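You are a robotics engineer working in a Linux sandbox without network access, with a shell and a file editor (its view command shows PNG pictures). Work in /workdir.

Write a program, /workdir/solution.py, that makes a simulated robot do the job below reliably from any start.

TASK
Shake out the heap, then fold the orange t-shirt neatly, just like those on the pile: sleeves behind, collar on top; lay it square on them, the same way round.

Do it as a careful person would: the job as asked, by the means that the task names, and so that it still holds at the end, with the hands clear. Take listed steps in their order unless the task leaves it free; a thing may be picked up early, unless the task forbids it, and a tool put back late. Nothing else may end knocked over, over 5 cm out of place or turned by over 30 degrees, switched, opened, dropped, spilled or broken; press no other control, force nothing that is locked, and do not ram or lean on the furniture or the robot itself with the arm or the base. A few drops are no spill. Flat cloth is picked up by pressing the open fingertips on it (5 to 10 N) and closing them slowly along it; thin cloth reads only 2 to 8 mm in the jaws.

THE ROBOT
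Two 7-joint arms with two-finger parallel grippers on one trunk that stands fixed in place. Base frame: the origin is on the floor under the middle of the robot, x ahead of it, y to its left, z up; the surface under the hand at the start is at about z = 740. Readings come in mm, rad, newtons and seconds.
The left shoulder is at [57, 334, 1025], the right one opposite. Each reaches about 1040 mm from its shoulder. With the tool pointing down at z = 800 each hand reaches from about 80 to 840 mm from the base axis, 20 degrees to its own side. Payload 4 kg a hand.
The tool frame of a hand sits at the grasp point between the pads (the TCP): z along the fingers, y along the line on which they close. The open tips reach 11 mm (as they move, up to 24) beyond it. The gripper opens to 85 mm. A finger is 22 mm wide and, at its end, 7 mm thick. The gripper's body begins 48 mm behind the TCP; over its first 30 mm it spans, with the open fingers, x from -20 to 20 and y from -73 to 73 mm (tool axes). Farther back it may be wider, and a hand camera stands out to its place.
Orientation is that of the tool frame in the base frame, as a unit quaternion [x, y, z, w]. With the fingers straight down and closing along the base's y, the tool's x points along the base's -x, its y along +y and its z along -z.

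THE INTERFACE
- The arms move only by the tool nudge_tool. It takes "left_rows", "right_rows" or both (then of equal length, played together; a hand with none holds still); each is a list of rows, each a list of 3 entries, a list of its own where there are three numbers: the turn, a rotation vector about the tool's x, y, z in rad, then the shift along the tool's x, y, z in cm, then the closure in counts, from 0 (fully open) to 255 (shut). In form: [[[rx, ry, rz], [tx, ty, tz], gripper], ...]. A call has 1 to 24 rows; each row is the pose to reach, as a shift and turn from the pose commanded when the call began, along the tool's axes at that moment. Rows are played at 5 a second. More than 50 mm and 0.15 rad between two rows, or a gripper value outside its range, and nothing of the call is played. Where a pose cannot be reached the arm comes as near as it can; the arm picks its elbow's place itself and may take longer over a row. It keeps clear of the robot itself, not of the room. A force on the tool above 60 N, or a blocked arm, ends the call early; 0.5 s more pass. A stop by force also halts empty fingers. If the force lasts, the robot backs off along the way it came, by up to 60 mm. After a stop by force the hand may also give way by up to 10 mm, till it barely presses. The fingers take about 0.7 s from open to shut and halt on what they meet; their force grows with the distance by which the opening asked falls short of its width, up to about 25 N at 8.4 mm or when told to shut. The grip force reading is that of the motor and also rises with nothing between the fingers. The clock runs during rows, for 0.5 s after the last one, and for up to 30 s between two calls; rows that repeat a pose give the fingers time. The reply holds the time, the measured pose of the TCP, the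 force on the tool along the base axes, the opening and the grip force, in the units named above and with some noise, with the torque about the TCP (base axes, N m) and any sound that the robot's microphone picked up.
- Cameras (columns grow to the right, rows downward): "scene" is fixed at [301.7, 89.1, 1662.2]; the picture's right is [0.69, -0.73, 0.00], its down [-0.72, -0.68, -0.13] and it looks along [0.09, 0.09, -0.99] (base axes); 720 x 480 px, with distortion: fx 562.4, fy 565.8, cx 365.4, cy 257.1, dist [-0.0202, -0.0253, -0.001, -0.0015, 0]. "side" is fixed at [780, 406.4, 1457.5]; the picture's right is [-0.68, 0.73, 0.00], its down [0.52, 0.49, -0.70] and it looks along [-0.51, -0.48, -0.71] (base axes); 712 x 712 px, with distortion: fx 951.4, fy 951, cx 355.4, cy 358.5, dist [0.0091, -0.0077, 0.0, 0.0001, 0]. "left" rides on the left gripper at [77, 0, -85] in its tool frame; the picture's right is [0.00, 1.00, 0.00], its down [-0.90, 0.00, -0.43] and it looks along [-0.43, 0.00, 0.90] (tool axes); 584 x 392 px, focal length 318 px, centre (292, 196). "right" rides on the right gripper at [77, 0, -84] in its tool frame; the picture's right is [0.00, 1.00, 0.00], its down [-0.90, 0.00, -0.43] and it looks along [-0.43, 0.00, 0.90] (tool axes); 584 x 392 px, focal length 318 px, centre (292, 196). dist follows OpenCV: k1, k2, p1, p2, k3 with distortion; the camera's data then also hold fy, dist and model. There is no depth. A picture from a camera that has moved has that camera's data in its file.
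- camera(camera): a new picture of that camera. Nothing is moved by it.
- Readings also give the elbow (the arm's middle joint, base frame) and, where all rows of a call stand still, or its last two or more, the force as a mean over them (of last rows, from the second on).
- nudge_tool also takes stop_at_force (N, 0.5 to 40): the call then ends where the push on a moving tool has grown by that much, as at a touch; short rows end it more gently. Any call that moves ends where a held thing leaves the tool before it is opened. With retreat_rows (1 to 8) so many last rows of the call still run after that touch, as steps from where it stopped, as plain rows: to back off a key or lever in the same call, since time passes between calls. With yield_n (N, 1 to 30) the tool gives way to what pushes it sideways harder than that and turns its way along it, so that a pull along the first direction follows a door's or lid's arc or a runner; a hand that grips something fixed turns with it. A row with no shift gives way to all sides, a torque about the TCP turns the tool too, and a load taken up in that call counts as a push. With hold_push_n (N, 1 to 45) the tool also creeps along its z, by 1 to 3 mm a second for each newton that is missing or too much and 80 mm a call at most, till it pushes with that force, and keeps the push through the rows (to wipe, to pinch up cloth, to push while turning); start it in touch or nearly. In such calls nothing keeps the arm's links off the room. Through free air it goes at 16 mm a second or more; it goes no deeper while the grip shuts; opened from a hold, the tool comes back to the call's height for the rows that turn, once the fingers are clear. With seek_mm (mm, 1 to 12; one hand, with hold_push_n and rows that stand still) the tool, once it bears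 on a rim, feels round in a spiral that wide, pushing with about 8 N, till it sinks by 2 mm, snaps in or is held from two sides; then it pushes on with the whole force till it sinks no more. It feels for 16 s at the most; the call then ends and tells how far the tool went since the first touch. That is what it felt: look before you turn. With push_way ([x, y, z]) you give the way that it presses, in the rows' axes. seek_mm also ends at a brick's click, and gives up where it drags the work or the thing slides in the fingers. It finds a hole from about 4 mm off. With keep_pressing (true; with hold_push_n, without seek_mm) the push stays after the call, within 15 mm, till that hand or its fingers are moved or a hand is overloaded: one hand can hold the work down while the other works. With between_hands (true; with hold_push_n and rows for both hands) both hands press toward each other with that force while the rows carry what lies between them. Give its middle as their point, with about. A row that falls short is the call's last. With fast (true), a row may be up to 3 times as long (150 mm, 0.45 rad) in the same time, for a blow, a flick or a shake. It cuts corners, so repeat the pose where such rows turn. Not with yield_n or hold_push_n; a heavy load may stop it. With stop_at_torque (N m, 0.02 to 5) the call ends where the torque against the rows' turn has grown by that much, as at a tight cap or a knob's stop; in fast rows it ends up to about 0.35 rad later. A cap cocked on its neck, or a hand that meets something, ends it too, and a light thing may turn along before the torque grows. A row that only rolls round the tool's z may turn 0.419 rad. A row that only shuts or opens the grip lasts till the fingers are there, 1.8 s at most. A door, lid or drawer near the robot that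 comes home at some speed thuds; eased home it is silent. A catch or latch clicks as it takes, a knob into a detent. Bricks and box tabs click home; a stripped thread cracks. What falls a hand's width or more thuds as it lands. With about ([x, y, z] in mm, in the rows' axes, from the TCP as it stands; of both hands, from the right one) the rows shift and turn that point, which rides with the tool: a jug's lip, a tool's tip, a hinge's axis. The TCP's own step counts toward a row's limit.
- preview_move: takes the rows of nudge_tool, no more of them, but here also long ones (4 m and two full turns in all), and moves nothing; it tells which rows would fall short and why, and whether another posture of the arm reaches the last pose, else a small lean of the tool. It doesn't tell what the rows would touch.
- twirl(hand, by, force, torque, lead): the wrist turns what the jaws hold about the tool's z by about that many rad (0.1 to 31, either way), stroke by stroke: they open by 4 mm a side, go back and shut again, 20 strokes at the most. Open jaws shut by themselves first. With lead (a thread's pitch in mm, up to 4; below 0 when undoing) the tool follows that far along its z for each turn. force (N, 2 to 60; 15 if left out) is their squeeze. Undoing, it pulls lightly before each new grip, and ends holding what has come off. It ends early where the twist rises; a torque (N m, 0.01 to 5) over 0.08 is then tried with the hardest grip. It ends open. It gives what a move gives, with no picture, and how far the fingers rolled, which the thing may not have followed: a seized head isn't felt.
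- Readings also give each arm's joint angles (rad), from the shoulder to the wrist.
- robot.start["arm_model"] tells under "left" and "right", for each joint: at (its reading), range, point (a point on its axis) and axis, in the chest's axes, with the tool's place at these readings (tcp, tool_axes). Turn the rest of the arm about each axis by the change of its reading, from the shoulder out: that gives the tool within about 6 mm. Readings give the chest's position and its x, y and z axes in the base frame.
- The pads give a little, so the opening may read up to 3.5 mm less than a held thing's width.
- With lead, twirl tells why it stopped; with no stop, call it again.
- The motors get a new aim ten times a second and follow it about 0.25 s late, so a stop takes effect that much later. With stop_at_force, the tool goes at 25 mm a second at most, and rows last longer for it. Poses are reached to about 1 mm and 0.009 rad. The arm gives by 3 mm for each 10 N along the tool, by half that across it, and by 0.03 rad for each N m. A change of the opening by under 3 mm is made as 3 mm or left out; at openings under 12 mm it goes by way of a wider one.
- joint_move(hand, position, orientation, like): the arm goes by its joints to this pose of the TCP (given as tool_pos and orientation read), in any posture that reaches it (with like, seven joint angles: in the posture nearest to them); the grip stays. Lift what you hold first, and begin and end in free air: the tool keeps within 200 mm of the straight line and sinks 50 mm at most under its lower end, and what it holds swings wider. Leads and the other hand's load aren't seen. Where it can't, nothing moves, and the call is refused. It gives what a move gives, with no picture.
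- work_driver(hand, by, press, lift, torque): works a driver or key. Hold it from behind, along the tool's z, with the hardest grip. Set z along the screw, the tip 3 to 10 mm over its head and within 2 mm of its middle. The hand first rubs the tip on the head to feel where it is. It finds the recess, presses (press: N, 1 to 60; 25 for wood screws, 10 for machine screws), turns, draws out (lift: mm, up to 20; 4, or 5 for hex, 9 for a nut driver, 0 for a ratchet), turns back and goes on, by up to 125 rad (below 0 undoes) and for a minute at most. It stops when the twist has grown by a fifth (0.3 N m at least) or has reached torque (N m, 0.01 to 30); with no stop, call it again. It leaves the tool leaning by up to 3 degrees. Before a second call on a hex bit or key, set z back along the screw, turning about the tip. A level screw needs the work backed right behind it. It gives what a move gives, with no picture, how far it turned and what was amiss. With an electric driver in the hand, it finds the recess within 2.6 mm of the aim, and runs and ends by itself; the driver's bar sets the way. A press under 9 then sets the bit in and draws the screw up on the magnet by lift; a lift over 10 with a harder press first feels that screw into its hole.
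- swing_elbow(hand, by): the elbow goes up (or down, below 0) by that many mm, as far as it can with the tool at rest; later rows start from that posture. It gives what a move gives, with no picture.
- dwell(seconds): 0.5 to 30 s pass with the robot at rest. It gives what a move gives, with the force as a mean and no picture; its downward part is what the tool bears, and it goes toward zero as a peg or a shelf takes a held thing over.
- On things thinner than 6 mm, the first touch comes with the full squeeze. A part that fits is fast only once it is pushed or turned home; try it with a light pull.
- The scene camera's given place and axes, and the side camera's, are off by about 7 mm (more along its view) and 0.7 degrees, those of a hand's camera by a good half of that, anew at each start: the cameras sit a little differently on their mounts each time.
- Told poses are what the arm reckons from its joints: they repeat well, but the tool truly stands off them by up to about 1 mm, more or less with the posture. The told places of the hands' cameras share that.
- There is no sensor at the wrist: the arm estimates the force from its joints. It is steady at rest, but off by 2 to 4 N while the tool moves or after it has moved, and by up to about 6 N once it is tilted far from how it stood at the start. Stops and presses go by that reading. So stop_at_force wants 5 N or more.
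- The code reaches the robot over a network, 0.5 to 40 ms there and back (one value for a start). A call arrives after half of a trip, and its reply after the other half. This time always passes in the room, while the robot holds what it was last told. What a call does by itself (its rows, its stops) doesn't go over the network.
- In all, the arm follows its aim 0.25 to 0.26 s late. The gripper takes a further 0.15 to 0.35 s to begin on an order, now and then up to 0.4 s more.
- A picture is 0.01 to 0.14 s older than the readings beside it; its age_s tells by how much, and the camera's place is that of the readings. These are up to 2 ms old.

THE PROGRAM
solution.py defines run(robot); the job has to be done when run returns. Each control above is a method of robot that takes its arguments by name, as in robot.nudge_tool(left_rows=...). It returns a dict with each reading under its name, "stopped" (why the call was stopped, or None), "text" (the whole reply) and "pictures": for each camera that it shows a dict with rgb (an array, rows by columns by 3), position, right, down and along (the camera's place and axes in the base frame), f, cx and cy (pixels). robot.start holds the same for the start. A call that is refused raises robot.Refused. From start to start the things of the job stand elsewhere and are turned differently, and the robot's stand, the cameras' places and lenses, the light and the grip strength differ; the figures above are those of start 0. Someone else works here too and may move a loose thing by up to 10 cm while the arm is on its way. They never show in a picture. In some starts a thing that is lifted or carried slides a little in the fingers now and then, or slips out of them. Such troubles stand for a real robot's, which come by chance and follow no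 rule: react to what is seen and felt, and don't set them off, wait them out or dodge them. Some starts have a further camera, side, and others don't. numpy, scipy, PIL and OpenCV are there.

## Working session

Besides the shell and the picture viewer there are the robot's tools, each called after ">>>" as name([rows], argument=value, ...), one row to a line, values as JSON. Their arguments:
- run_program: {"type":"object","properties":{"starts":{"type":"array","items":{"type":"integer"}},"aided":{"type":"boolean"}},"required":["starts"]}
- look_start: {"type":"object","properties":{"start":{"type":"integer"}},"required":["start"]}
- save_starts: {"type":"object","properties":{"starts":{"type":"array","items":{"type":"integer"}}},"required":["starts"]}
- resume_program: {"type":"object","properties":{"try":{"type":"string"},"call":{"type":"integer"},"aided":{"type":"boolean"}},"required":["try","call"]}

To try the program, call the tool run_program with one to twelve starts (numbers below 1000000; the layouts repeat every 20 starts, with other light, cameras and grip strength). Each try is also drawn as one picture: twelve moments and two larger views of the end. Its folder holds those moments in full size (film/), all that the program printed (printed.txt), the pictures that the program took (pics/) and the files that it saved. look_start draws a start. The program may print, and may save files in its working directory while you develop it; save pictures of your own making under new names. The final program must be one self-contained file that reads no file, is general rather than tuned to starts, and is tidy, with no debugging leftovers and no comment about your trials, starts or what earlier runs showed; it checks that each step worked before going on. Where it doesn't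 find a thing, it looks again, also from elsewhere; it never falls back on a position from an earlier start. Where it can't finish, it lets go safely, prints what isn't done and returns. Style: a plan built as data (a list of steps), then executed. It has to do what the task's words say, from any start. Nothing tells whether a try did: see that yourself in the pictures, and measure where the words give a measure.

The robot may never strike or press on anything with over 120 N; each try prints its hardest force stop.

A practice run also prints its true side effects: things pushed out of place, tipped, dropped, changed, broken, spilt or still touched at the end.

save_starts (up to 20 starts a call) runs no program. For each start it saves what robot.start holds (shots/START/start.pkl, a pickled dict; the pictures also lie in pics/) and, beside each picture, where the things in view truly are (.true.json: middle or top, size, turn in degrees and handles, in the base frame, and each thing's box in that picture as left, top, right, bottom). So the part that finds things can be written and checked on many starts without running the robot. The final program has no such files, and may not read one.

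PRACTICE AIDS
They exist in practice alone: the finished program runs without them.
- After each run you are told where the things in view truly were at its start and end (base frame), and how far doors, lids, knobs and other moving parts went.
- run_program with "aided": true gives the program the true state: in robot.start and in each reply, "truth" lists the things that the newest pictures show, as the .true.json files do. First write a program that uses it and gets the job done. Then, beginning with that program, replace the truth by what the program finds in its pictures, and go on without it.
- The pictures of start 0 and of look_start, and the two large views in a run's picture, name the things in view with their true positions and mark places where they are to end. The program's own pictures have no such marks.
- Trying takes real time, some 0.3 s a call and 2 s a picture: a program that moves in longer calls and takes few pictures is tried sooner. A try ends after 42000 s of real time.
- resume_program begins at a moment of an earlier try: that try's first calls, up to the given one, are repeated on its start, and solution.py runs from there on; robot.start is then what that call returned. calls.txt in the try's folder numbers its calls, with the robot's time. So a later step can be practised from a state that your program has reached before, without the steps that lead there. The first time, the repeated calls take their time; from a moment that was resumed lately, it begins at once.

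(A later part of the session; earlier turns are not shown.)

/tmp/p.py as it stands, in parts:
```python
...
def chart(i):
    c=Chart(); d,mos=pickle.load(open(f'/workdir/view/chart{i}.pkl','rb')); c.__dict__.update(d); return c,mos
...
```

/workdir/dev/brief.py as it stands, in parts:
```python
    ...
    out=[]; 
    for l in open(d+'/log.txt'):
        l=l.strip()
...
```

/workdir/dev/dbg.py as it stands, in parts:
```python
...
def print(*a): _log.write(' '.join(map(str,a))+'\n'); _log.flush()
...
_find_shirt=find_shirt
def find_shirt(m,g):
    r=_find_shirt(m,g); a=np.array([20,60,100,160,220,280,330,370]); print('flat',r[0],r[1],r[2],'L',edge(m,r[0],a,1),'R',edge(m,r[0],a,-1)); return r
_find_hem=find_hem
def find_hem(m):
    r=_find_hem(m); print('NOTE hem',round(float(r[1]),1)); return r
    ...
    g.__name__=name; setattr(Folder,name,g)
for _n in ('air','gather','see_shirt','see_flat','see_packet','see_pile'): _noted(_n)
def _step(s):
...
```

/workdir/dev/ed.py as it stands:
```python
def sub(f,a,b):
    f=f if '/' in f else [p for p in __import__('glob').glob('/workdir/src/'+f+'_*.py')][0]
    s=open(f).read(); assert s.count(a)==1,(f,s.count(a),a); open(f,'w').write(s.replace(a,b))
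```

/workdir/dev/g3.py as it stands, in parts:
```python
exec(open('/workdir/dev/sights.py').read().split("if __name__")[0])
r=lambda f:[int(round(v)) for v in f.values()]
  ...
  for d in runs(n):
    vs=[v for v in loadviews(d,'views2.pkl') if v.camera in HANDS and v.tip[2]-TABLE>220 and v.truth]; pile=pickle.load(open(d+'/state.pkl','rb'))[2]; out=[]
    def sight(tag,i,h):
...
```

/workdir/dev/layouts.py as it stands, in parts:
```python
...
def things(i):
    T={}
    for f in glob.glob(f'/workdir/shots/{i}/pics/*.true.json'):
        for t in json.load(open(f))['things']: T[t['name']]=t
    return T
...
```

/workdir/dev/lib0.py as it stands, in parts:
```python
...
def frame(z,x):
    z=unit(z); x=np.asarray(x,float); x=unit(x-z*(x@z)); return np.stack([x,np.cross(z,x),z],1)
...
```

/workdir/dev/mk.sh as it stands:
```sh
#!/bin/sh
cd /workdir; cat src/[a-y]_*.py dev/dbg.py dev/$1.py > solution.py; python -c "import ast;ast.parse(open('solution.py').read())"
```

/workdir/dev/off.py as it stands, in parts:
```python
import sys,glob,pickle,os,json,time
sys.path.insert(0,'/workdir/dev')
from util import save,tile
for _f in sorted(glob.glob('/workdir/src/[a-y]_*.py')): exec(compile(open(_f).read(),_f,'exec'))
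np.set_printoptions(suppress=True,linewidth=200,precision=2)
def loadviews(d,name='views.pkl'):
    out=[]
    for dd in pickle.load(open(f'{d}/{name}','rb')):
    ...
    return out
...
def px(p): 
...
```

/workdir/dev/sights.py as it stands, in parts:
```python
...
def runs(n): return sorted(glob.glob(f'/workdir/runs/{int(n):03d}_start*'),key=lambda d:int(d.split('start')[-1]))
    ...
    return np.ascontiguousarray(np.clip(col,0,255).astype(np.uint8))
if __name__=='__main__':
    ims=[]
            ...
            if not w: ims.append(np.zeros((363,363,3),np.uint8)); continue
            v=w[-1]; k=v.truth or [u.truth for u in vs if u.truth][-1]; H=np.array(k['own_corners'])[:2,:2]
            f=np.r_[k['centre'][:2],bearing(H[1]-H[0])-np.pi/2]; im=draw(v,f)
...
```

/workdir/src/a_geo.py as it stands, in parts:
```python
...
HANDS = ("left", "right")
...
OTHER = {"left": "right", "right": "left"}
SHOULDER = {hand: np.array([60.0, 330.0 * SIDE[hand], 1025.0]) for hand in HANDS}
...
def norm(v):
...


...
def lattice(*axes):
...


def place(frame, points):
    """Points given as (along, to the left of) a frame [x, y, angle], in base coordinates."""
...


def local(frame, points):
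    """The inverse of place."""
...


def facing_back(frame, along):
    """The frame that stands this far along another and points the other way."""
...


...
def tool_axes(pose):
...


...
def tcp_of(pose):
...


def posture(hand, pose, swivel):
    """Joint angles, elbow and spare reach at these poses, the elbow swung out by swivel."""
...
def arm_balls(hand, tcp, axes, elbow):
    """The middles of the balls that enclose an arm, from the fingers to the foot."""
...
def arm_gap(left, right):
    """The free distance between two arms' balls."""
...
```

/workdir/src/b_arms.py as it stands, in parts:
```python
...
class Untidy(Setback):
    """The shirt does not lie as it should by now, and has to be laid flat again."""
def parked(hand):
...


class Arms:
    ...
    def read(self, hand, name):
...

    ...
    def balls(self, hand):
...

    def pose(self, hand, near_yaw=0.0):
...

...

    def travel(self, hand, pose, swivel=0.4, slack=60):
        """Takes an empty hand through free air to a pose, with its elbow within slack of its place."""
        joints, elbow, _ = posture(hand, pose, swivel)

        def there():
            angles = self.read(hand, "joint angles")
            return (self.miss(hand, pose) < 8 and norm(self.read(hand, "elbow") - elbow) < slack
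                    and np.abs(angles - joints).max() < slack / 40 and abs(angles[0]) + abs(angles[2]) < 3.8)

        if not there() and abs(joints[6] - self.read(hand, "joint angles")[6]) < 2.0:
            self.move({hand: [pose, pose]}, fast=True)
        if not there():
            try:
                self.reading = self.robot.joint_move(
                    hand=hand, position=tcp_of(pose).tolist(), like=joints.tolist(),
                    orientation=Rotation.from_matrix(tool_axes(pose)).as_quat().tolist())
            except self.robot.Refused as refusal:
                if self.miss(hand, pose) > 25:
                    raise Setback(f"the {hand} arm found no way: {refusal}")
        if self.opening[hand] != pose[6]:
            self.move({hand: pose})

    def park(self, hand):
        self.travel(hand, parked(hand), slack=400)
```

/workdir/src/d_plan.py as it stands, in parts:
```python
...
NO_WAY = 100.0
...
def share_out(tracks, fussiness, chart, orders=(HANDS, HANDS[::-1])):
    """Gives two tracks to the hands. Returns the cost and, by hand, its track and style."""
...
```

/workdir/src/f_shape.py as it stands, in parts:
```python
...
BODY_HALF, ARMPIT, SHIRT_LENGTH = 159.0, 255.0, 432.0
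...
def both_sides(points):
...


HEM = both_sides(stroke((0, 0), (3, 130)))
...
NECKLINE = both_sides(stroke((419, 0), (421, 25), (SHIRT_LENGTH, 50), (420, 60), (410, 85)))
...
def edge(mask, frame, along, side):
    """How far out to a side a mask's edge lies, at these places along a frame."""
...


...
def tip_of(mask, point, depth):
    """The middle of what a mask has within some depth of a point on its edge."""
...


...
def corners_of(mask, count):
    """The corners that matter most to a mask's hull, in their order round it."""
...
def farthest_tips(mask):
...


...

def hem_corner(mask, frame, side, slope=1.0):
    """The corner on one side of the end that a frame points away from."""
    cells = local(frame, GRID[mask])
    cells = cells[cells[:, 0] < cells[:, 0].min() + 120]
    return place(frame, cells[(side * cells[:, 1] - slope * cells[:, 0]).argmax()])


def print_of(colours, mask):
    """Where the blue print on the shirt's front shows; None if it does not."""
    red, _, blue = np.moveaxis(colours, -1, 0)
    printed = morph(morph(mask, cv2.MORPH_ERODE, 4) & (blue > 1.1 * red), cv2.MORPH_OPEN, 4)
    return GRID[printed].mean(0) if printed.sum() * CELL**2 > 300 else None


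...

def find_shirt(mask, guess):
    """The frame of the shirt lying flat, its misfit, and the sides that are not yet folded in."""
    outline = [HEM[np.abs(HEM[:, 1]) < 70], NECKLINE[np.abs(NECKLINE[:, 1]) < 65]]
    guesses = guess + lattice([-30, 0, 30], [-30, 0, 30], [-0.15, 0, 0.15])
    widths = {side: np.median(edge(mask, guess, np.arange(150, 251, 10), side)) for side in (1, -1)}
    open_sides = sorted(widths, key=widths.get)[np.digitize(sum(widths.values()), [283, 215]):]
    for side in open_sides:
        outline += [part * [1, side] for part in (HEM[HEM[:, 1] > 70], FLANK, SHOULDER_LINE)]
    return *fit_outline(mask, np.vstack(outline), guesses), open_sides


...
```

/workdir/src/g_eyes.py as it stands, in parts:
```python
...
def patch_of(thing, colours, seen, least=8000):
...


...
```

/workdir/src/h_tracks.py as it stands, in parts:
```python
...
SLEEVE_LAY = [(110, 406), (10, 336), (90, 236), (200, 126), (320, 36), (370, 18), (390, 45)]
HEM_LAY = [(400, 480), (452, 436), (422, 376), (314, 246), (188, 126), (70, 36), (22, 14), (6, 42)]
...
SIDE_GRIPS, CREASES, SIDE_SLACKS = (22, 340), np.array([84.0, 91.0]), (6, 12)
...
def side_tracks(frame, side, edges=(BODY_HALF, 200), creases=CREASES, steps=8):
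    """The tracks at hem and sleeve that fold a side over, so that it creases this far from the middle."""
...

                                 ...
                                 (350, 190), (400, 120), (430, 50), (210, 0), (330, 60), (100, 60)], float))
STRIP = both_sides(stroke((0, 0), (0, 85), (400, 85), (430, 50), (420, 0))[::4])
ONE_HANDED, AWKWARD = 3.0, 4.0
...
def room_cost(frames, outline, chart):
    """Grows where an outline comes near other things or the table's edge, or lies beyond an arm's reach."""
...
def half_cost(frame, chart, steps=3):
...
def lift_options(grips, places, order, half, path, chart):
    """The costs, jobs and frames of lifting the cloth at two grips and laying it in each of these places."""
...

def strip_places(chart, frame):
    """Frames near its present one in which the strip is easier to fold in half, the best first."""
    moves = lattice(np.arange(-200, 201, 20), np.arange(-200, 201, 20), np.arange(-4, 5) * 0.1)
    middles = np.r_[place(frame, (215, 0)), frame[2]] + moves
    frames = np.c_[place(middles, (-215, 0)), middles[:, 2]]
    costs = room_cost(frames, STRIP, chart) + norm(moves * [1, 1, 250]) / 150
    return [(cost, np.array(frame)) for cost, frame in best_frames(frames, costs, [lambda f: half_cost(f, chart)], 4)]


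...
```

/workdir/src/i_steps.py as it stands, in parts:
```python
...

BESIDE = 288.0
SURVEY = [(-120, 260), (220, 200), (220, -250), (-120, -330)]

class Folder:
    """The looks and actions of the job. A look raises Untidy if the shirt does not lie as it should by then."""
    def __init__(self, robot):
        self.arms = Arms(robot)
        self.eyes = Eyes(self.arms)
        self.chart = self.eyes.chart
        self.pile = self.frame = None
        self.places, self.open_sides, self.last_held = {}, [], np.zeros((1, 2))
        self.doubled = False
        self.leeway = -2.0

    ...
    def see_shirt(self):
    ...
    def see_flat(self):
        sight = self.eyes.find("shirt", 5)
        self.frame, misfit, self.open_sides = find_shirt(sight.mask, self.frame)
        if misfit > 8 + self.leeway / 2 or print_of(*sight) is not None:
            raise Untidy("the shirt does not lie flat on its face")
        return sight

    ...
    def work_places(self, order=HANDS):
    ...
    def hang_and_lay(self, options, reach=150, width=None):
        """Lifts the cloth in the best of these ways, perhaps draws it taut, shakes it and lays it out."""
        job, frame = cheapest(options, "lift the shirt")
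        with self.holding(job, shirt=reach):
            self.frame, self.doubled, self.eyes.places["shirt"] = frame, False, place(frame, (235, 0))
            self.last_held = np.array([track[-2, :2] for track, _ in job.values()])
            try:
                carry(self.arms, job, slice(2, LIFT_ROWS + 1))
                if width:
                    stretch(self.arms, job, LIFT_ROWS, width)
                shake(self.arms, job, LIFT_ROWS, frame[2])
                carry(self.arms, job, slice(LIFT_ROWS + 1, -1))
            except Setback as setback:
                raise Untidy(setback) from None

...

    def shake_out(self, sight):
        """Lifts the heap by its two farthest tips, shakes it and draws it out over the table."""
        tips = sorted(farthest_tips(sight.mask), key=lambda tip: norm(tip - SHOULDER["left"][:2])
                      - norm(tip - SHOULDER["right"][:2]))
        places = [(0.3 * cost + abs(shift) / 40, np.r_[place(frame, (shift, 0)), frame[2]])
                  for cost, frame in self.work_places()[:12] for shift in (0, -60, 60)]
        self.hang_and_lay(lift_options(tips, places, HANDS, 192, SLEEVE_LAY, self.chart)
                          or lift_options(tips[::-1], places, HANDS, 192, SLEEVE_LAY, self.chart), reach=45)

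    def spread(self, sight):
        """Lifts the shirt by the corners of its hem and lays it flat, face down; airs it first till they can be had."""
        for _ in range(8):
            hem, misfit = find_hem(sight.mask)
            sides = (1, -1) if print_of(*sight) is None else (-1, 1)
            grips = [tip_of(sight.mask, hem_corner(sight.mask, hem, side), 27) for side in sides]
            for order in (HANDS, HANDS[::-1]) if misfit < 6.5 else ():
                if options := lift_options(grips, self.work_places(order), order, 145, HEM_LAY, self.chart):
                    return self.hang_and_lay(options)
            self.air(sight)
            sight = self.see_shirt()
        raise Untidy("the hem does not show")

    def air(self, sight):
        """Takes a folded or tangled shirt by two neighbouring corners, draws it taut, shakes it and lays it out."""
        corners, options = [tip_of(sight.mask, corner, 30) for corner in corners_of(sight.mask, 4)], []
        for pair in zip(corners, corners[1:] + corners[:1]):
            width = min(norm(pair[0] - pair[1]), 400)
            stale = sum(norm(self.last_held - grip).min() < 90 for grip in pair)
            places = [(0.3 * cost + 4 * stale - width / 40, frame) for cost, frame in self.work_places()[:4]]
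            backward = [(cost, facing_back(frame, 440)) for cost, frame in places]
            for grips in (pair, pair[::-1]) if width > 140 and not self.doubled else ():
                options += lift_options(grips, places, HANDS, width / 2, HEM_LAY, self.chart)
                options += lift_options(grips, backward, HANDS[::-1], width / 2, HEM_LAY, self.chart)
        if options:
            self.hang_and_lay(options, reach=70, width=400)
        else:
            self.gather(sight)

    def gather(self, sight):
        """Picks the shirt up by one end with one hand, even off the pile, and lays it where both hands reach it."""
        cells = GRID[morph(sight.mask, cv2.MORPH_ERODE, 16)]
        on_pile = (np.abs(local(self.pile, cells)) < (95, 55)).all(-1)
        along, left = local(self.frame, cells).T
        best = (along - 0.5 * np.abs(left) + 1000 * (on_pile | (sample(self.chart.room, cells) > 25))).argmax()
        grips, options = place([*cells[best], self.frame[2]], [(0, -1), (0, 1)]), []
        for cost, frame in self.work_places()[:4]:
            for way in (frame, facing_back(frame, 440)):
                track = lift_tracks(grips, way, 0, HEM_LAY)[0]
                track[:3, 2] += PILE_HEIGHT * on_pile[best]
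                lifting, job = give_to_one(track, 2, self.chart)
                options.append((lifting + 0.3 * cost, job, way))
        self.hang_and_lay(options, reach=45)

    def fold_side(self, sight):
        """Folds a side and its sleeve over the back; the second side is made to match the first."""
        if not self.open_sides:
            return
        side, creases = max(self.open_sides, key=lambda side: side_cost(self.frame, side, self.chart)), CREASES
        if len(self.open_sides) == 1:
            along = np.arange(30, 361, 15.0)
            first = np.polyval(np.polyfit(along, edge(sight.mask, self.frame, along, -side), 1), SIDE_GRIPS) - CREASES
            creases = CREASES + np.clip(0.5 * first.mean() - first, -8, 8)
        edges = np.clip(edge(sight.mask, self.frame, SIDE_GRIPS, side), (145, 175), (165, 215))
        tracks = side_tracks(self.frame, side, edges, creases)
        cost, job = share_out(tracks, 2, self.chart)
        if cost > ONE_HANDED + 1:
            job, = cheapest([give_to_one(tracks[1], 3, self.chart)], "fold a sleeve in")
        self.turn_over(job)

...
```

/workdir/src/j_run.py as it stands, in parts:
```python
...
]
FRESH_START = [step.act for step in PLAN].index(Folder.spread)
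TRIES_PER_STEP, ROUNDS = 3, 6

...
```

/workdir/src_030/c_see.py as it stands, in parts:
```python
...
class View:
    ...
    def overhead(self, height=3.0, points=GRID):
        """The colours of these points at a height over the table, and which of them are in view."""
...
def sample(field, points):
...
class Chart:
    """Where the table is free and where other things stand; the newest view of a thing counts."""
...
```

View /workdir/view/a.png

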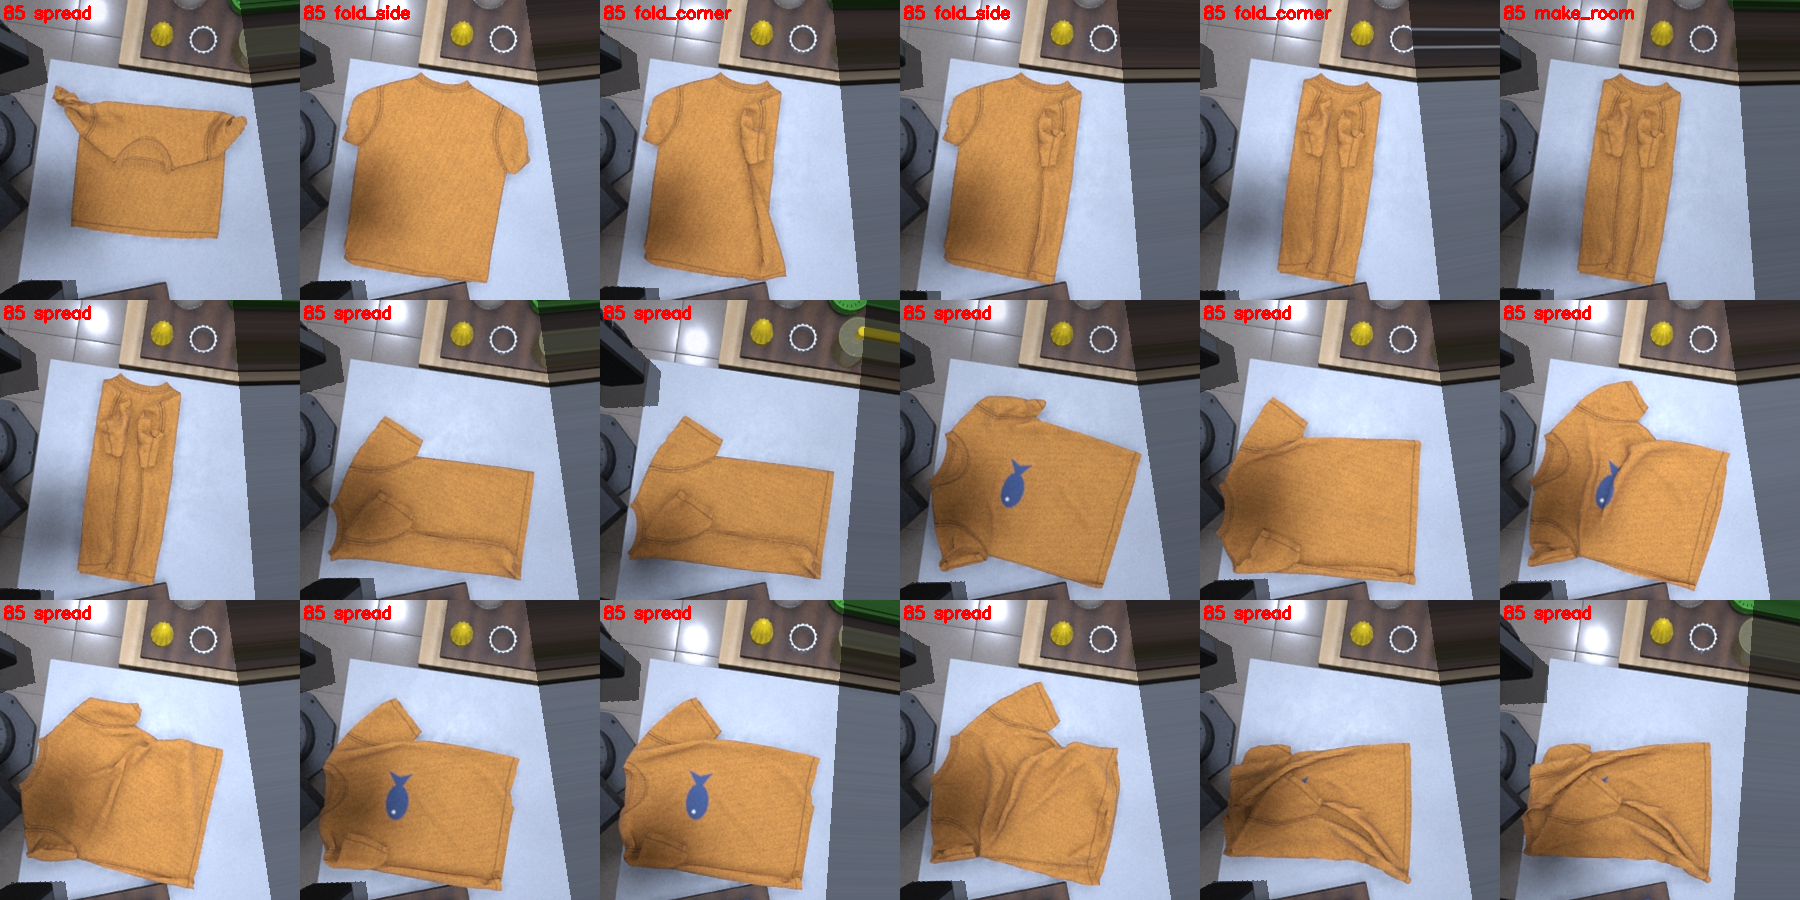

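```bash
cd /workdir && sed -n 1,40p dev/sights.py | cut -c1-220; cat > dev/h1.py <<'E'
exec(open('/workdir/dev/sights.py').read().split("if __name__")[0])
import re
for n in sys.argv[1].split(','):
  for d in runs(n):
    try: vs=pickle.load(open(d+'/views2.pkl','rb')); st=pickle.load(open(d+'/state.pkl','rb'))
    except Exception as e: continue
    L=open(d+'/log.txt').read().split('== shake_out')[1]
    l=[x for x in L.split('\n') if x.startswith('cost')][0]
    f=np.array(re.findall(r'\[([^\[\]]*)\]',l)[-1].replace(',',' ').split(),float)
    v=[v for v in vs if v['tag']=='spread' and v['truth']][0]
    C=np.array(v['truth']['own_corners'])[:,:2]
    if len(f)==3: print(d[-11:],f,local(f,C[:2]).round().ravel(),sample(st[1],C[:2]).round(),sample(st[0],C[:2]).round())
    else: print(l[:200])
E
python dev/h1.py 31,32
```

```text
exec(open('/workdir/dev/off.py').read())
def patch(f,half,res):
    k=np.arange(half,-half,-res); return place(f,np.stack(np.meshgrid(k,k,indexing='ij'),-1))
def runs(n): return sorted(glob.glob(f'/workdir/runs/{int(n):03d}_start*'),key=lambda d:int(d.split('start')[-1]))
def wide(v): return v.camera in HANDS and v.picture['position'][2]>1100
def draw(v,f,half=290,res=1.6,h=3):
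    col,seen=v.overhead(h,patch(f,half,res)); col[~seen]*=0.5
    return np.ascontiguousarray(np.clip(col,0,255).astype(np.uint8))
if __name__=='__main__':
    ims=[]
    for d in runs(sys.argv[1]):
        vs=loadviews(d,'views2.pkl')
        for tag in sys.argv[2].split(','):
            w=[v for v in vs if v.tag==tag and wide(v)]
            if not w: ims.append(np.zeros((363,363,3),np.uint8)); continue
            v=w[-1]; k=v.truth or [u.truth for u in vs if u.truth][-1]; H=np.array(k['own_corners'])[:2,:2]
            f=np.r_[k['centre'][:2],bearing(H[1]-H[0])-np.pi/2]; im=draw(v,f)
            cv2.putText(im,d.split('start')[-1]+' '+tag,(3,18),0,0.6,(255,0,0),2); ims.append(im)
    save('/workdir/view/a.png',tile(ims,int(sys.argv[3]) if len(sys.argv)>3 else 6))Traceback (most recent call last):
  File "/workdir/dev/h1.py", line 8, in <module>
    l=[x for x in L.split('\n') if x.startswith('cost')][0]
      ~~~~~~~~~~~~~~~~~~~~~~~~~~~~~~~~~~~~~~~~~~~~~~~~~~^^^
IndexError: list index out of range
```

```bash
cd /workdir && grep -A3 "== shake" runs/031_start62/log.txt runs/029_start51/log.txt runs/030_start63/log.txt | cut -c1-260; ls runs | cut -c1-3 | uniq -c | tail -8
```

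```text
runs/031_start62/log.txt:== shake_out
runs/031_start62/log.txt-shake 3.225773917685993 [480.    80.     0.14] [array([591.34, 233.37]), array([726.79,  69.28])] [array([-3.14,  0.  ,  0.  ,  0.45]), array([-1.31,  0.  ,  0.  ,  0.45])]
runs/031_start62/log.txt-[134] approach t 66.0 l p[592 233 850] F[-0.6, 1.9, 0.0] w38.0 r p[727  70 854] F[-2.5, -2.2, 2.1] w38.4
runs/031_start62/log.txt-changes [np.float64(0.0), np.float64(0.0)]
--
runs/029_start51/log.txt:== shake_out
runs/029_start51/log.txt-shake 1.896834704276858 [ 734.  -254.     2.3] [array([364.07, 158.76]), array([461.47, -25.34])] [array([-2.36, -0.3 ,  0.  ,  0.  ]), array([-2.36,  0.3 ,  0.  ,  0.9 ])]
runs/029_start51/log.txt-[234] approach t 93.9 l p[364 159 854] F[0.3, 1.5, -1.9] w38.3 r p[461 -25 853] F[0.3, -1.5, -0.9] w38.1
runs/029_start51/log.txt-changes [np.float64(0.0), np.float64(0.0)]
--
runs/030_start63/log.txt:== shake_out
runs/030_start63/log.txt-shake 3.014588302391217 [400.  26.   0.] [array([522.69, 193.73]), array([690.6 ,  70.17])] [array([-2.88,  0.  ,  0.  ,  0.45]), array([-1.31,  0.  ,  0.  ,  0.45])]
runs/030_start63/log.txt-[202] approach t 82.5 l p[522 194 849] F[-0.6, -1.2, 1.4] w38.1 r p[691  70 854] F[-0.6, -0.6, -0.1] w37.8
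runs/030_start63/log.txt-changes [np.float64(0.0), np.float64(0.0)]
      1 025
     12 026
      8 027
      1 028
     12 029
     12 030
      8 031
      2 032
```

```bash
cd /workdir && cat > dev/h1.py <<'E'
exec(open('/workdir/dev/sights.py').read().split("if __name__")[0])
import re
A=[]
for n in sys.argv[1].split(','):
  for d in runs(n):
    try: vs=pickle.load(open(d+'/views2.pkl','rb')); st=pickle.load(open(d+'/state.pkl','rb'))
    except Exception as e: continue
    try:
        L=open(d+'/log.txt').read().split('== shake_out')[1]
        l=[x for x in L.split('\n') if x.startswith(('cost','shake '))][0]
        f=np.array(re.findall(r'\[([^\[\]]*)\]',l)[-1 if l[0]=='c' else 0].replace(',',' ').split(),float)
        v=[v for v in vs if v['tag']=='spread' and v['truth']][0]
    except IndexError: continue
    C=np.array(v['truth']['own_corners'])[:,:2]; c=local(f,C[:2]); c=c[np.argsort(-c[:,1])]
    A.append(c.ravel()); t=sample(st[1],C[:2]).min(); r=sample(st[0],C[:2]).min()
    if min(t,r)<35: print(d[-11:],f,c.round().ravel(),round(t),round(r))
A=np.array(A); print(len(A),np.percentile(A,[0,10,50,90,100],axis=0).round())
E
python dev/h1.py 26,27,29,30,31,32
```

```text
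026_start21 [ 666.   -160.      1.61] [  78.  168.   44. -138.] 114 20
026_start29 [ 440.   -560.      0.56] [  55.   87.  110. -226.] -4 -4
026_start37 [ 386.  -626.     0.7] [  86.  151.   88. -164.] 107 30
027_start41 [ 666.   -160.      1.61] [ 101.  171.   67. -142.] 141 18
027_start42 [440.    80.     0.14] [ 110.  106.  146. -204.] -4 -4
027_start43 [386.    26.     0.07] [ 109.  131.  114. -187.] 28 28
027_start47 [ 266.   -440.      0.14] [ 113.  141.  111. -179.] 20 20
029_start49 [ 426.   -586.      0.56] [ 120.  143.  111. -177.] 35 35
029_start54 [ 301.31 -546.47    0.21] [  95.  142.  103. -174.] 13 13
030_start67 [ 320.   -400.     -0.21] [ 122.  144.  114. -175.] 30 30
030_start74 [ 346.   -466.     -0.07] [  98.  177.   65. -135.] 23 23
030_start76 [666.   200.    -1.61] [  93.  125.  119. -191.] 110 16
031_start62 [480.    80.     0.14] [ 110.  112.  137. -198.] -24 -24
031_start74 [ 346. -494.    0.] [  92.  136.  100. -177.] 14 14
031_start76 [666.   200.    -1.61] [  93.  125.  119. -192.] 108 14
032_start80 [ 770.   -188.04    2.09] [  95.  194.   43. -121.] 4 4
52 [[  55.   87.   42. -226.]
 [  75.  121.   54. -193.]
 [  95.  143.   96. -173.]
 [ 117.  179.  117. -121.]
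 [ 131.  203.  146.  -95.]]
```

```bash
cd /workdir && rm -rf src_032 && cp -r src src_032 && python - <<'E'
exec(open('dev/ed.py').read())
# parking
sub('b','''    def travel(self, hand, pose, swivel=0.4, slack=60):
        """Takes an empty hand through free air to a pose, with its elbow within slack of its place."""
''','''    def way_is_clear(self, hand, pose):
        """Whether the straight way to a pose keeps off the other arm."""
        poses = np.linspace(self.pose(hand, pose[3]), pose, 16)
        elbows = posture(hand, poses, 0.4)[1]
        elbows += np.linspace(self.read(hand, "elbow") - elbows[0], 0, len(poses))
        gaps = arm_gap(arm_balls(hand, tcp_of(poses), tool_axes(poses), elbows), self.balls(OTHER[hand]))
        return gaps.min() > min(gaps[0], gaps[-1], 30) - 8

    def travel(self, hand, pose, swivel=0.4, slack=60):
        """Takes an empty hand through free air to a pose, with its elbow within slack of its place."""
''')
sub('b','''        if not there() and abs(joints[6] - self.read(hand, "joint angles")[6]) < 2.0:
''','''        if not there() and abs(joints[6] - self.read(hand, "joint angles")[6]) < 2.0 and self.way_is_clear(hand, pose):
''')
sub('b','''    def park(self, hand):
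        self.travel(hand, parked(hand), slack=400)''','''    def park(self, hand):
        """Takes a hand out of the way; the other one goes first if it bars the way there."""
        if not self.way_is_clear(hand, parked(hand)) and self.way_is_clear(OTHER[hand], parked(OTHER[hand])):
            self.travel(OTHER[hand], parked(OTHER[hand]), slack=400)
        self.travel(hand, parked(hand), slack=400)''')
# strip fit
sub('f','''def find_shirt(mask, guess):
    """The frame of the shirt lying flat, its misfit, and the sides that are not yet folded in."""
    outline = [HEM[np.abs(HEM[:, 1]) < 70], NECKLINE[np.abs(NECKLINE[:, 1]) < 65]]''','''def find_shirt(mask, guess, creases):
    """The frame of the shirt lying flat with these known creases, its misfit, and the sides not yet folded in."""
    outline = [HEM[np.abs(HEM[:, 1]) < 60], NECKLINE[np.abs(NECKLINE[:, 1]) < 65], *creases]''')
sub('i','find_shirt(sight.mask, self.frame)','find_shirt(sight.mask, self.frame, self.creases)')
sub('dev/dbg.py','def find_shirt(m,g):\n    r=_find_shirt(m,g)','def find_shirt(m,*g):\n    r=_find_shirt(m,*g)')
sub('i','''            first = np.polyval(np.polyfit(along, edge(sight.mask, self.frame, along, -side), 1), SIDE_GRIPS) - CREASES
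''','''            out = edge(sight.mask, self.frame, along, -side)
            self.creases = [np.c_[along, -side * out]]
            first = np.polyval(np.polyfit(along, out, 1), SIDE_GRIPS) - CREASES
''')
sub('i','''        self.places, self.open_sides, self.last_held = {}, [], np.zeros((1, 2))
''','''        self.places, self.open_sides, self.creases = {}, [], []
''')
sub('i','self.pile = self.frame = None','self.pile = self.frame = self.last_held = None')
sub('i','''            self.frame, self.doubled, self.eyes.places["shirt"] = frame, False, place(frame, (235, 0))
''','''            self.frame, self.eyes.places["shirt"] = frame, place(frame, (235, 0))
            self.creases, self.doubled = [], False
''')
s=open('src/i_steps.py').read()
a=s.index('    def shake_out(self, sight):'); b=s.index('    def gather(self, sight):')
s=s[:a]+'''    def shake_out(self, sight):
        """Hangs the shirt up by its sleeves, shakes it and draws it out over the table, face down and hem last."""
        if self.last_held is None:
            return self.shake_heap(sight)
        for _ in range(6):
            hem, misfit = find_hem(sight.mask)
            if misfit < HEM_MISFIT and not self.doubled:
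                grips = end_grips(sight.mask, facing_back(hem, SHIRT_LENGTH))
                if options := self.airings(grips if print_of(*sight) is None else grips[::-1]):
                    return self.hang_and_lay(options, reach=70, width=400)
            self.untangle(sight)
            sight = self.see_shirt()
        raise Untidy("the shirt did not come open")

    def shake_heap(self, sight):
        """Lifts the heap by its two farthest tips."""
        tips = sorted(farthest_tips(sight.mask), key=lambda tip: norm(tip - SHOULDER["left"][:2])
                      - norm(tip - SHOULDER["right"][:2]))
        places = shaking_places(self.chart, self.work_places())
        self.hang_and_lay(lift_options(tips, places, HANDS, 192, SLEEVE_LAY, self.chart)
                          or lift_options(tips[::-1], places, HANDS, 192, SLEEVE_LAY, self.chart), reach=45)

    def airings(self, grips, extra=0.0):
        """The ways to hang the shirt from two grips and lay it on a work place, best with them at the collar's end."""
        half = min(norm(grips[0] - grips[1]), 400) / 2
        backward = [(extra + 0.3 * cost, facing_back(frame, 440)) for cost, frame in self.work_places()[:4]]
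        forward = [(cost + 2, facing_back(frame, 440)) for cost, frame in backward]
        return (lift_options(grips, backward, HANDS[::-1], half, HEM_LAY, self.chart)
                + lift_options(grips, forward, HANDS, half, HEM_LAY, self.chart))

    def untangle(self, sight):
        """Airs a folded or tangled shirt by two neighbouring corners, far apart and not those last held."""
        corners, options = [tip_of(sight.mask, corner, 30) for corner in corners_of(sight.mask, 4)], []
        for pair in zip(corners, corners[1:] + corners[:1]):
            width = min(norm(pair[0] - pair[1]), 400)
            extra = 4 * sum(norm(self.last_held - grip).min() < 90 for grip in pair) - width / 40
            if width > 140 and not self.doubled:
                options += self.airings(pair, extra) + self.airings(pair[::-1], extra)
        if options:
            self.hang_and_lay(options, reach=70, width=400)
        else:
            self.gather(sight)

'''+s[b:]
b=s.index('    def fold_side(self, sight):')
s=s[:b]+'''    def spread(self, sight):
        """Lifts the shirt by the corners of its hem, shakes it and lays it flat."""
        hem, misfit = find_hem(sight.mask)
        if misfit > HEM_MISFIT or print_of(*sight) is not None:
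            raise Untidy("the shirt does not lie on its face with its hem open")
        for order in (HANDS, HANDS[::-1]):
            if options := lift_options(end_grips(sight.mask, hem), self.work_places(order), order, 145, HEM_LAY, self.chart):
                return self.hang_and_lay(options)
        raise Untidy("the corners of the hem cannot be had")

'''+s[b:]
s=s.replace('BESIDE = 288.0\n','BESIDE, HEM_MISFIT = 288.0, 6.5\n')
open('src/i_steps.py','w').write(s)
sub('f','''def print_of(colours, mask):''','''def end_grips(mask, frame):
    """Where to pinch the left and right corners of the end that a frame points away from."""
    return [tip_of(mask, end_corner(mask, frame, side), 27) for side in (1, -1)]


def print_of(colours, mask):''')
sub('f','def hem_corner(','def end_corner(')
sub('i','hem_corner(','end_corner(')
sub('h','''def strip_places(chart, frame):''','''def shaking_places(chart, places):
    """Frames near these in which the hem of a shirt that is laid by its sleeves comes to lie clear of things."""
    shifts = lattice(np.arange(-60, 91, 30), np.arange(-50, 51, 25))
    frames = np.vstack([np.c_[place(frame, shifts), np.full(len(shifts), frame[2])] for _, frame in places[:12]])
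    hem_room = sample(chart.to_things, place(frames[:, None], SHAKEN[:3])).min(-1)
    costs = (np.add.outer([0.3 * cost for cost, _ in places[:12]], norm(shifts) / 50).ravel()
             + room_cost(frames, SHAKEN, chart) + (np.maximum(60 - hem_room, 0) / 20)**2)
    return [(costs[i], frames[i]) for i in np.argsort(costs)[:60] if costs[i] < NO_WAY]


def strip_places(chart, frame):''')
sub('h','STRIP = both_sides(','SHAKEN = np.array([(95, 150), (85, 0), (95, -172), (240, 160), (240, -160), (370, 195), (370, -195)], float)\nSTRIP = both_sides(')
sub('j','.index(Folder.spread)','.index(Folder.shake_out)')
sub('j','TRIES_PER_STEP, ROUNDS = 3, 6','TRIES_PER_STEP, ROUNDS = 3, 7')
sub('dev/dbg.py',"('air','gather',","('untangle','gather',")
E
dev/mk.sh none; cat dev/off.py | cut -c1-200; cat dev/p3.py | cut -c1-200
```

```text
import sys,glob,pickle,os,json,time
sys.path.insert(0,'/workdir/dev')
from util import save,tile
for _f in sorted(glob.glob('/workdir/src/[a-y]_*.py')): exec(compile(open(_f).read(),_f,'exec'))
np.set_printoptions(suppress=True,linewidth=200,precision=2)
def loadviews(d,name='views.pkl'):
    out=[]
    for dd in pickle.load(open(f'{d}/{name}','rb')):
        v=View.__new__(View); v.__dict__.update(dd); out.append(v)
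        if v.picture['rgb'].ndim<3: v.picture['rgb']=cv2.imdecode(v.picture['rgb'],-1); v.clear=cv2.imdecode(v.clear,-1)
    return out
def up(im): return np.ascontiguousarray(np.clip(im,0,255).astype(np.uint8)[::-1,::-1])
def px(p): 
    p=np.asarray(p,float); return np.round(np.stack([(GRID[0,-1,1]-p[...,1])/CELL,(GRID[-1,0,0]-p[...,0])/CELL],-1)).astype(np.int32)
def rundir(i): return sorted(d for d in glob.glob(f'/workdir/runs/*_start{i}') if os.path.exists(d+'/views.pkl'))[-1]
__name__='x'; exec(open('/workdir/dev/p0.py').read())
P=pickle.load(open('/workdir/view/piles.pkl','rb'))
P.update({5:np.array([60,-860,-0.5]),6:np.array([365,-734,-0.66]),10:np.array([498,-463,-0.03]),12:np.array([421,-41,0.17]),18:np.array([720,140,0.65])})
r=lambda x:round(float(x),1)
for i in map(int,sys.argv[1:]):
    ch,mos=chart(i); t=time.time()
    W=work_places(ch,HANDS,P[i])
    pickle.dump(W,open(f'/workdir/view/W{i}.pkl','wb'))
    if not W: print(i,'none',f'{time.time()-t:.0f}s'); continue
    c,f=W[0]; hc,job=share_out(half_tracks(f),4,ch); t1=time.time()-t
    S=strip_places(ch,f) if hc>AWKWARD else []
    print(i,f'{t1:.0f}+{time.time()-t-t1:.0f}s',r(c),f[:2],round(np.degrees(f[2])),'room',round(sample(ch.room,place(f,FOOTPRINT)).min()),'lay',r(share_out(lay_tracks(f,145,HEM_LAY),0,ch,[HANDS])[0]),
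      S and ('slide',r(S[0][0]),(place(S[0][1],(215,0))-place(f,(215,0))).round(),r(S[0][1][2]-f[2]),r(share_out(half_tracks(S[0][1]),4,ch)[0]),r(share_out([push_track(np.linspace(f,S[0][1],5),a,1.5) 
```

```bash
cd /workdir && cat > dev/h2.py <<'E'
exec(open('/workdir/dev/sights.py').read().split("if __name__")[0])
r=lambda x:round(float(x),1)
D={}
for d in sorted(glob.glob('/workdir/runs/0*_start*')):
    if os.path.exists(d+'/state.pkl') and os.path.exists(d+'/views2.pkl') and int(d.split('/')[-1][:3])>=26: D[int(d.split('start')[-1])%20]=d
for i in map(int,sys.argv[1:]):
    d=D[i]; st=pickle.load(open(d+'/state.pkl','rb')); ch=Chart(); ch.room,ch.to_things=st[:2]; t=time.time()
    v=[v for v in loadviews(d,'views2.pkl') if v.tag=='shake_out'][0]; m=patch_of('shirt',*v.overhead())
    tips=sorted(farthest_tips(m),key=lambda tip: norm(tip - SHOULDER["left"][:2]) - norm(tip - SHOULDER["right"][:2]))
    W=work_places(ch,HANDS,st[2]); t1=time.time()-t
    P=shaking_places(ch,W); O=lift_options(tips,P,HANDS,192,SLEEVE_LAY,ch)
    if not O: print(i,'no option',len(W),len(P)); continue
    c,job,f=min(O,key=lambda o:o[0]); w=W[0][1]
    H=lift_options(place(f,[(107,131),(108,-161)]),W,HANDS,145,HEM_LAY,ch)
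    print(i,f'{t1:.0f}+{time.time()-t-t1:.0f}s W',r(W[0][0]),w,'sides',[r(share_out(side_tracks(w,s),2,ch)[0]) for s in (1,-1)],'half',r(half_cost(w,ch)),'shake',r(c),local(w,f).round(),r(f[2]-w[2]),len(O),'hemroom',sample(ch.to_things,place(f,SHAKEN[:3])).min().round(),'room',sample(ch.room,place(f,SHAKEN)).min().round(),'hemlift',H and r(min(o[0] for o in H)-W[0][0]))
E
(python dev/h2.py 0 1 2 3 4 5 6 7 8 9 > /tmp/a.txt 2>&1 &  python dev/h2.py 10 11 12 13 14 15 16 17 18 19 > /tmp/b.txt 2>&1; wait); cat /tmp/a.txt /tmp/b.txt
```

```text
0 50+7s W 5.5 [ 814.  -174.     2.3] sides [0.3, 2.3] half 1.8 shake 2.9 [463. 194.] -2.5 4 hemroom 68.0 room 40.0 hemlift 1.7
1 28+2s W 7.3 [786.   254.    -1.88] sides [2.9, 0.3] half 3.2 shake 3.7 [ 25. -76.] 0.3 54 hemroom 172.0 room 19.0 hemlift 0.8
2 11+1s W 9.0 [480.    80.     0.14] sides [0.9, 0.7] half 9.7 shake 4.1 [-26.  28.] -0.1 60 hemroom 66.0 room 44.0 hemlift 0.4
3 18+2s W 8.4 [426.    40.    -0.07] sides [0.5, 0.4] half 8.1 shake 3.2 [37. 43.] -0.1 60 hemroom 66.0 room 29.0 hemlift 0.4
4 56+4s W 2.6 [560.   306.    -1.75] sides [0.4, 0.6] half 1.0 shake 1.8 [0. 0.] 0.0 54 hemroom 163.0 room 34.0 hemlift 0.6
5 5+1s W 13.1 [ 240.   -720.      0.77] sides [1.4, 100.0] half 110.3 shake 4.7 [0. 0.] -0.1 60 hemroom 119.0 room 37.0 hemlift 1.3
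6 5+1s W 12.4 [ 466.   -640.      0.84] sides [1.2, 100.0] half 21.9 shake 5.2 [  9. -10.] 0.0 60 hemroom 112.0 room 29.0 hemlift 0.6
7 13+2s W 10.6 [ 334.   -386.     -0.14] sides [0.4, 2.2] half 7.8 shake 3.6 [0. 0.] 0.0 60 hemroom 56.0 room 56.0 hemlift 0.6
Traceback (most recent call last):
  File "/workdir/dev/h2.py", line 8, in <module>
    v=[v for v in loadviews(d,'views2.pkl') if v.tag=='shake_out'][0]; m=patch_of('shirt',*v.overhead())
      ~~~~~~~~~~~~~~~~~~~~~~~~~~~~~~~~~~~~~~~~~~~~~~~~~~~~~~~~~~~~^^^
IndexError: list index out of range
10 31+4s W 6.2 [ 760.   -280.      2.37] sides [2.2, 1.5] half 1.3 shake 3.1 [397.  50.] -2.8 52 hemroom 71.0 room 66.0 hemlift 2.3
11 65+7s W 2.6 [ 734.   -240.      2.37] sides [0.3, 1.0] half 0.9 shake 2.2 [0. 0.] -0.1 60 hemroom 57.0 room 57.0 hemlift 1.4
12 36+2s W 7.4 [440.   386.    -0.56] sides [4.1, 0.4] half 2.4 shake 2.9 [0. 0.] 0.0 56 hemroom 92.0 room 42.0 hemlift 0.3
13 46+3s W 3.6 [ 774.   -254.      2.44] sides [0.3, 1.0] half 1.1 shake 1.8 [138. 168.] -0.8 60 hemroom 136.0 room 78.0 hemlift 1.1
14 5+1s W 12.7 [ 494.   -680.      1.19] sides [0.4, 100.0] half 113.8 shake 4.4 [-5. 13.] 0.0 60 hemroom 93.0 room 34.0 hemlift 1.8
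15 7+1s W 12.7 [ 320.   -614.      0.63] sides [1.5, 100.0] half 21.5 shake 4.6 [0. 0.] -0.1 60 hemroom 97.0 room 52.0 hemlift 0.4
16 18+2s W 8.7 [480.   -40.    -0.07] sides [0.6, 0.6] half 9.3 shake 3.0 [0. 0.] 0.0 60 hemroom 69.0 room 46.0 hemlift 0.4
17 6+1s W 12.8 [ 426.   -666.      0.84] sides [1.2, 100.0] half 113.2 shake 6.3 [-8. 27.] -0.1 60 hemroom 96.0 room 35.0 hemlift 0.5
18 9+2s W 9.2 [440.   614.    -0.91] sides [100.0, 1.0] half 3.8 shake 4.3 [0. 0.] 0.0 60 hemroom 143.0 room 71.0 hemlift 0.4
19 29+2s W 7.6 [614.   214.    -1.54] sides [2.2, 0.3] half 4.3 shake 3.0 [14. -0.] 0.0 60 hemroom 148.0 room 24.0 hemlift 0.5
```

```bash
cd /workdir && python - <<'E'
exec(open('dev/ed.py').read())
sub('h','[0.3 * cost for cost, _ in places[:12]]','[0.7 * cost for cost, _ in places[:12]]')
E
dev/mk.sh none
```

```text
(no output)
```

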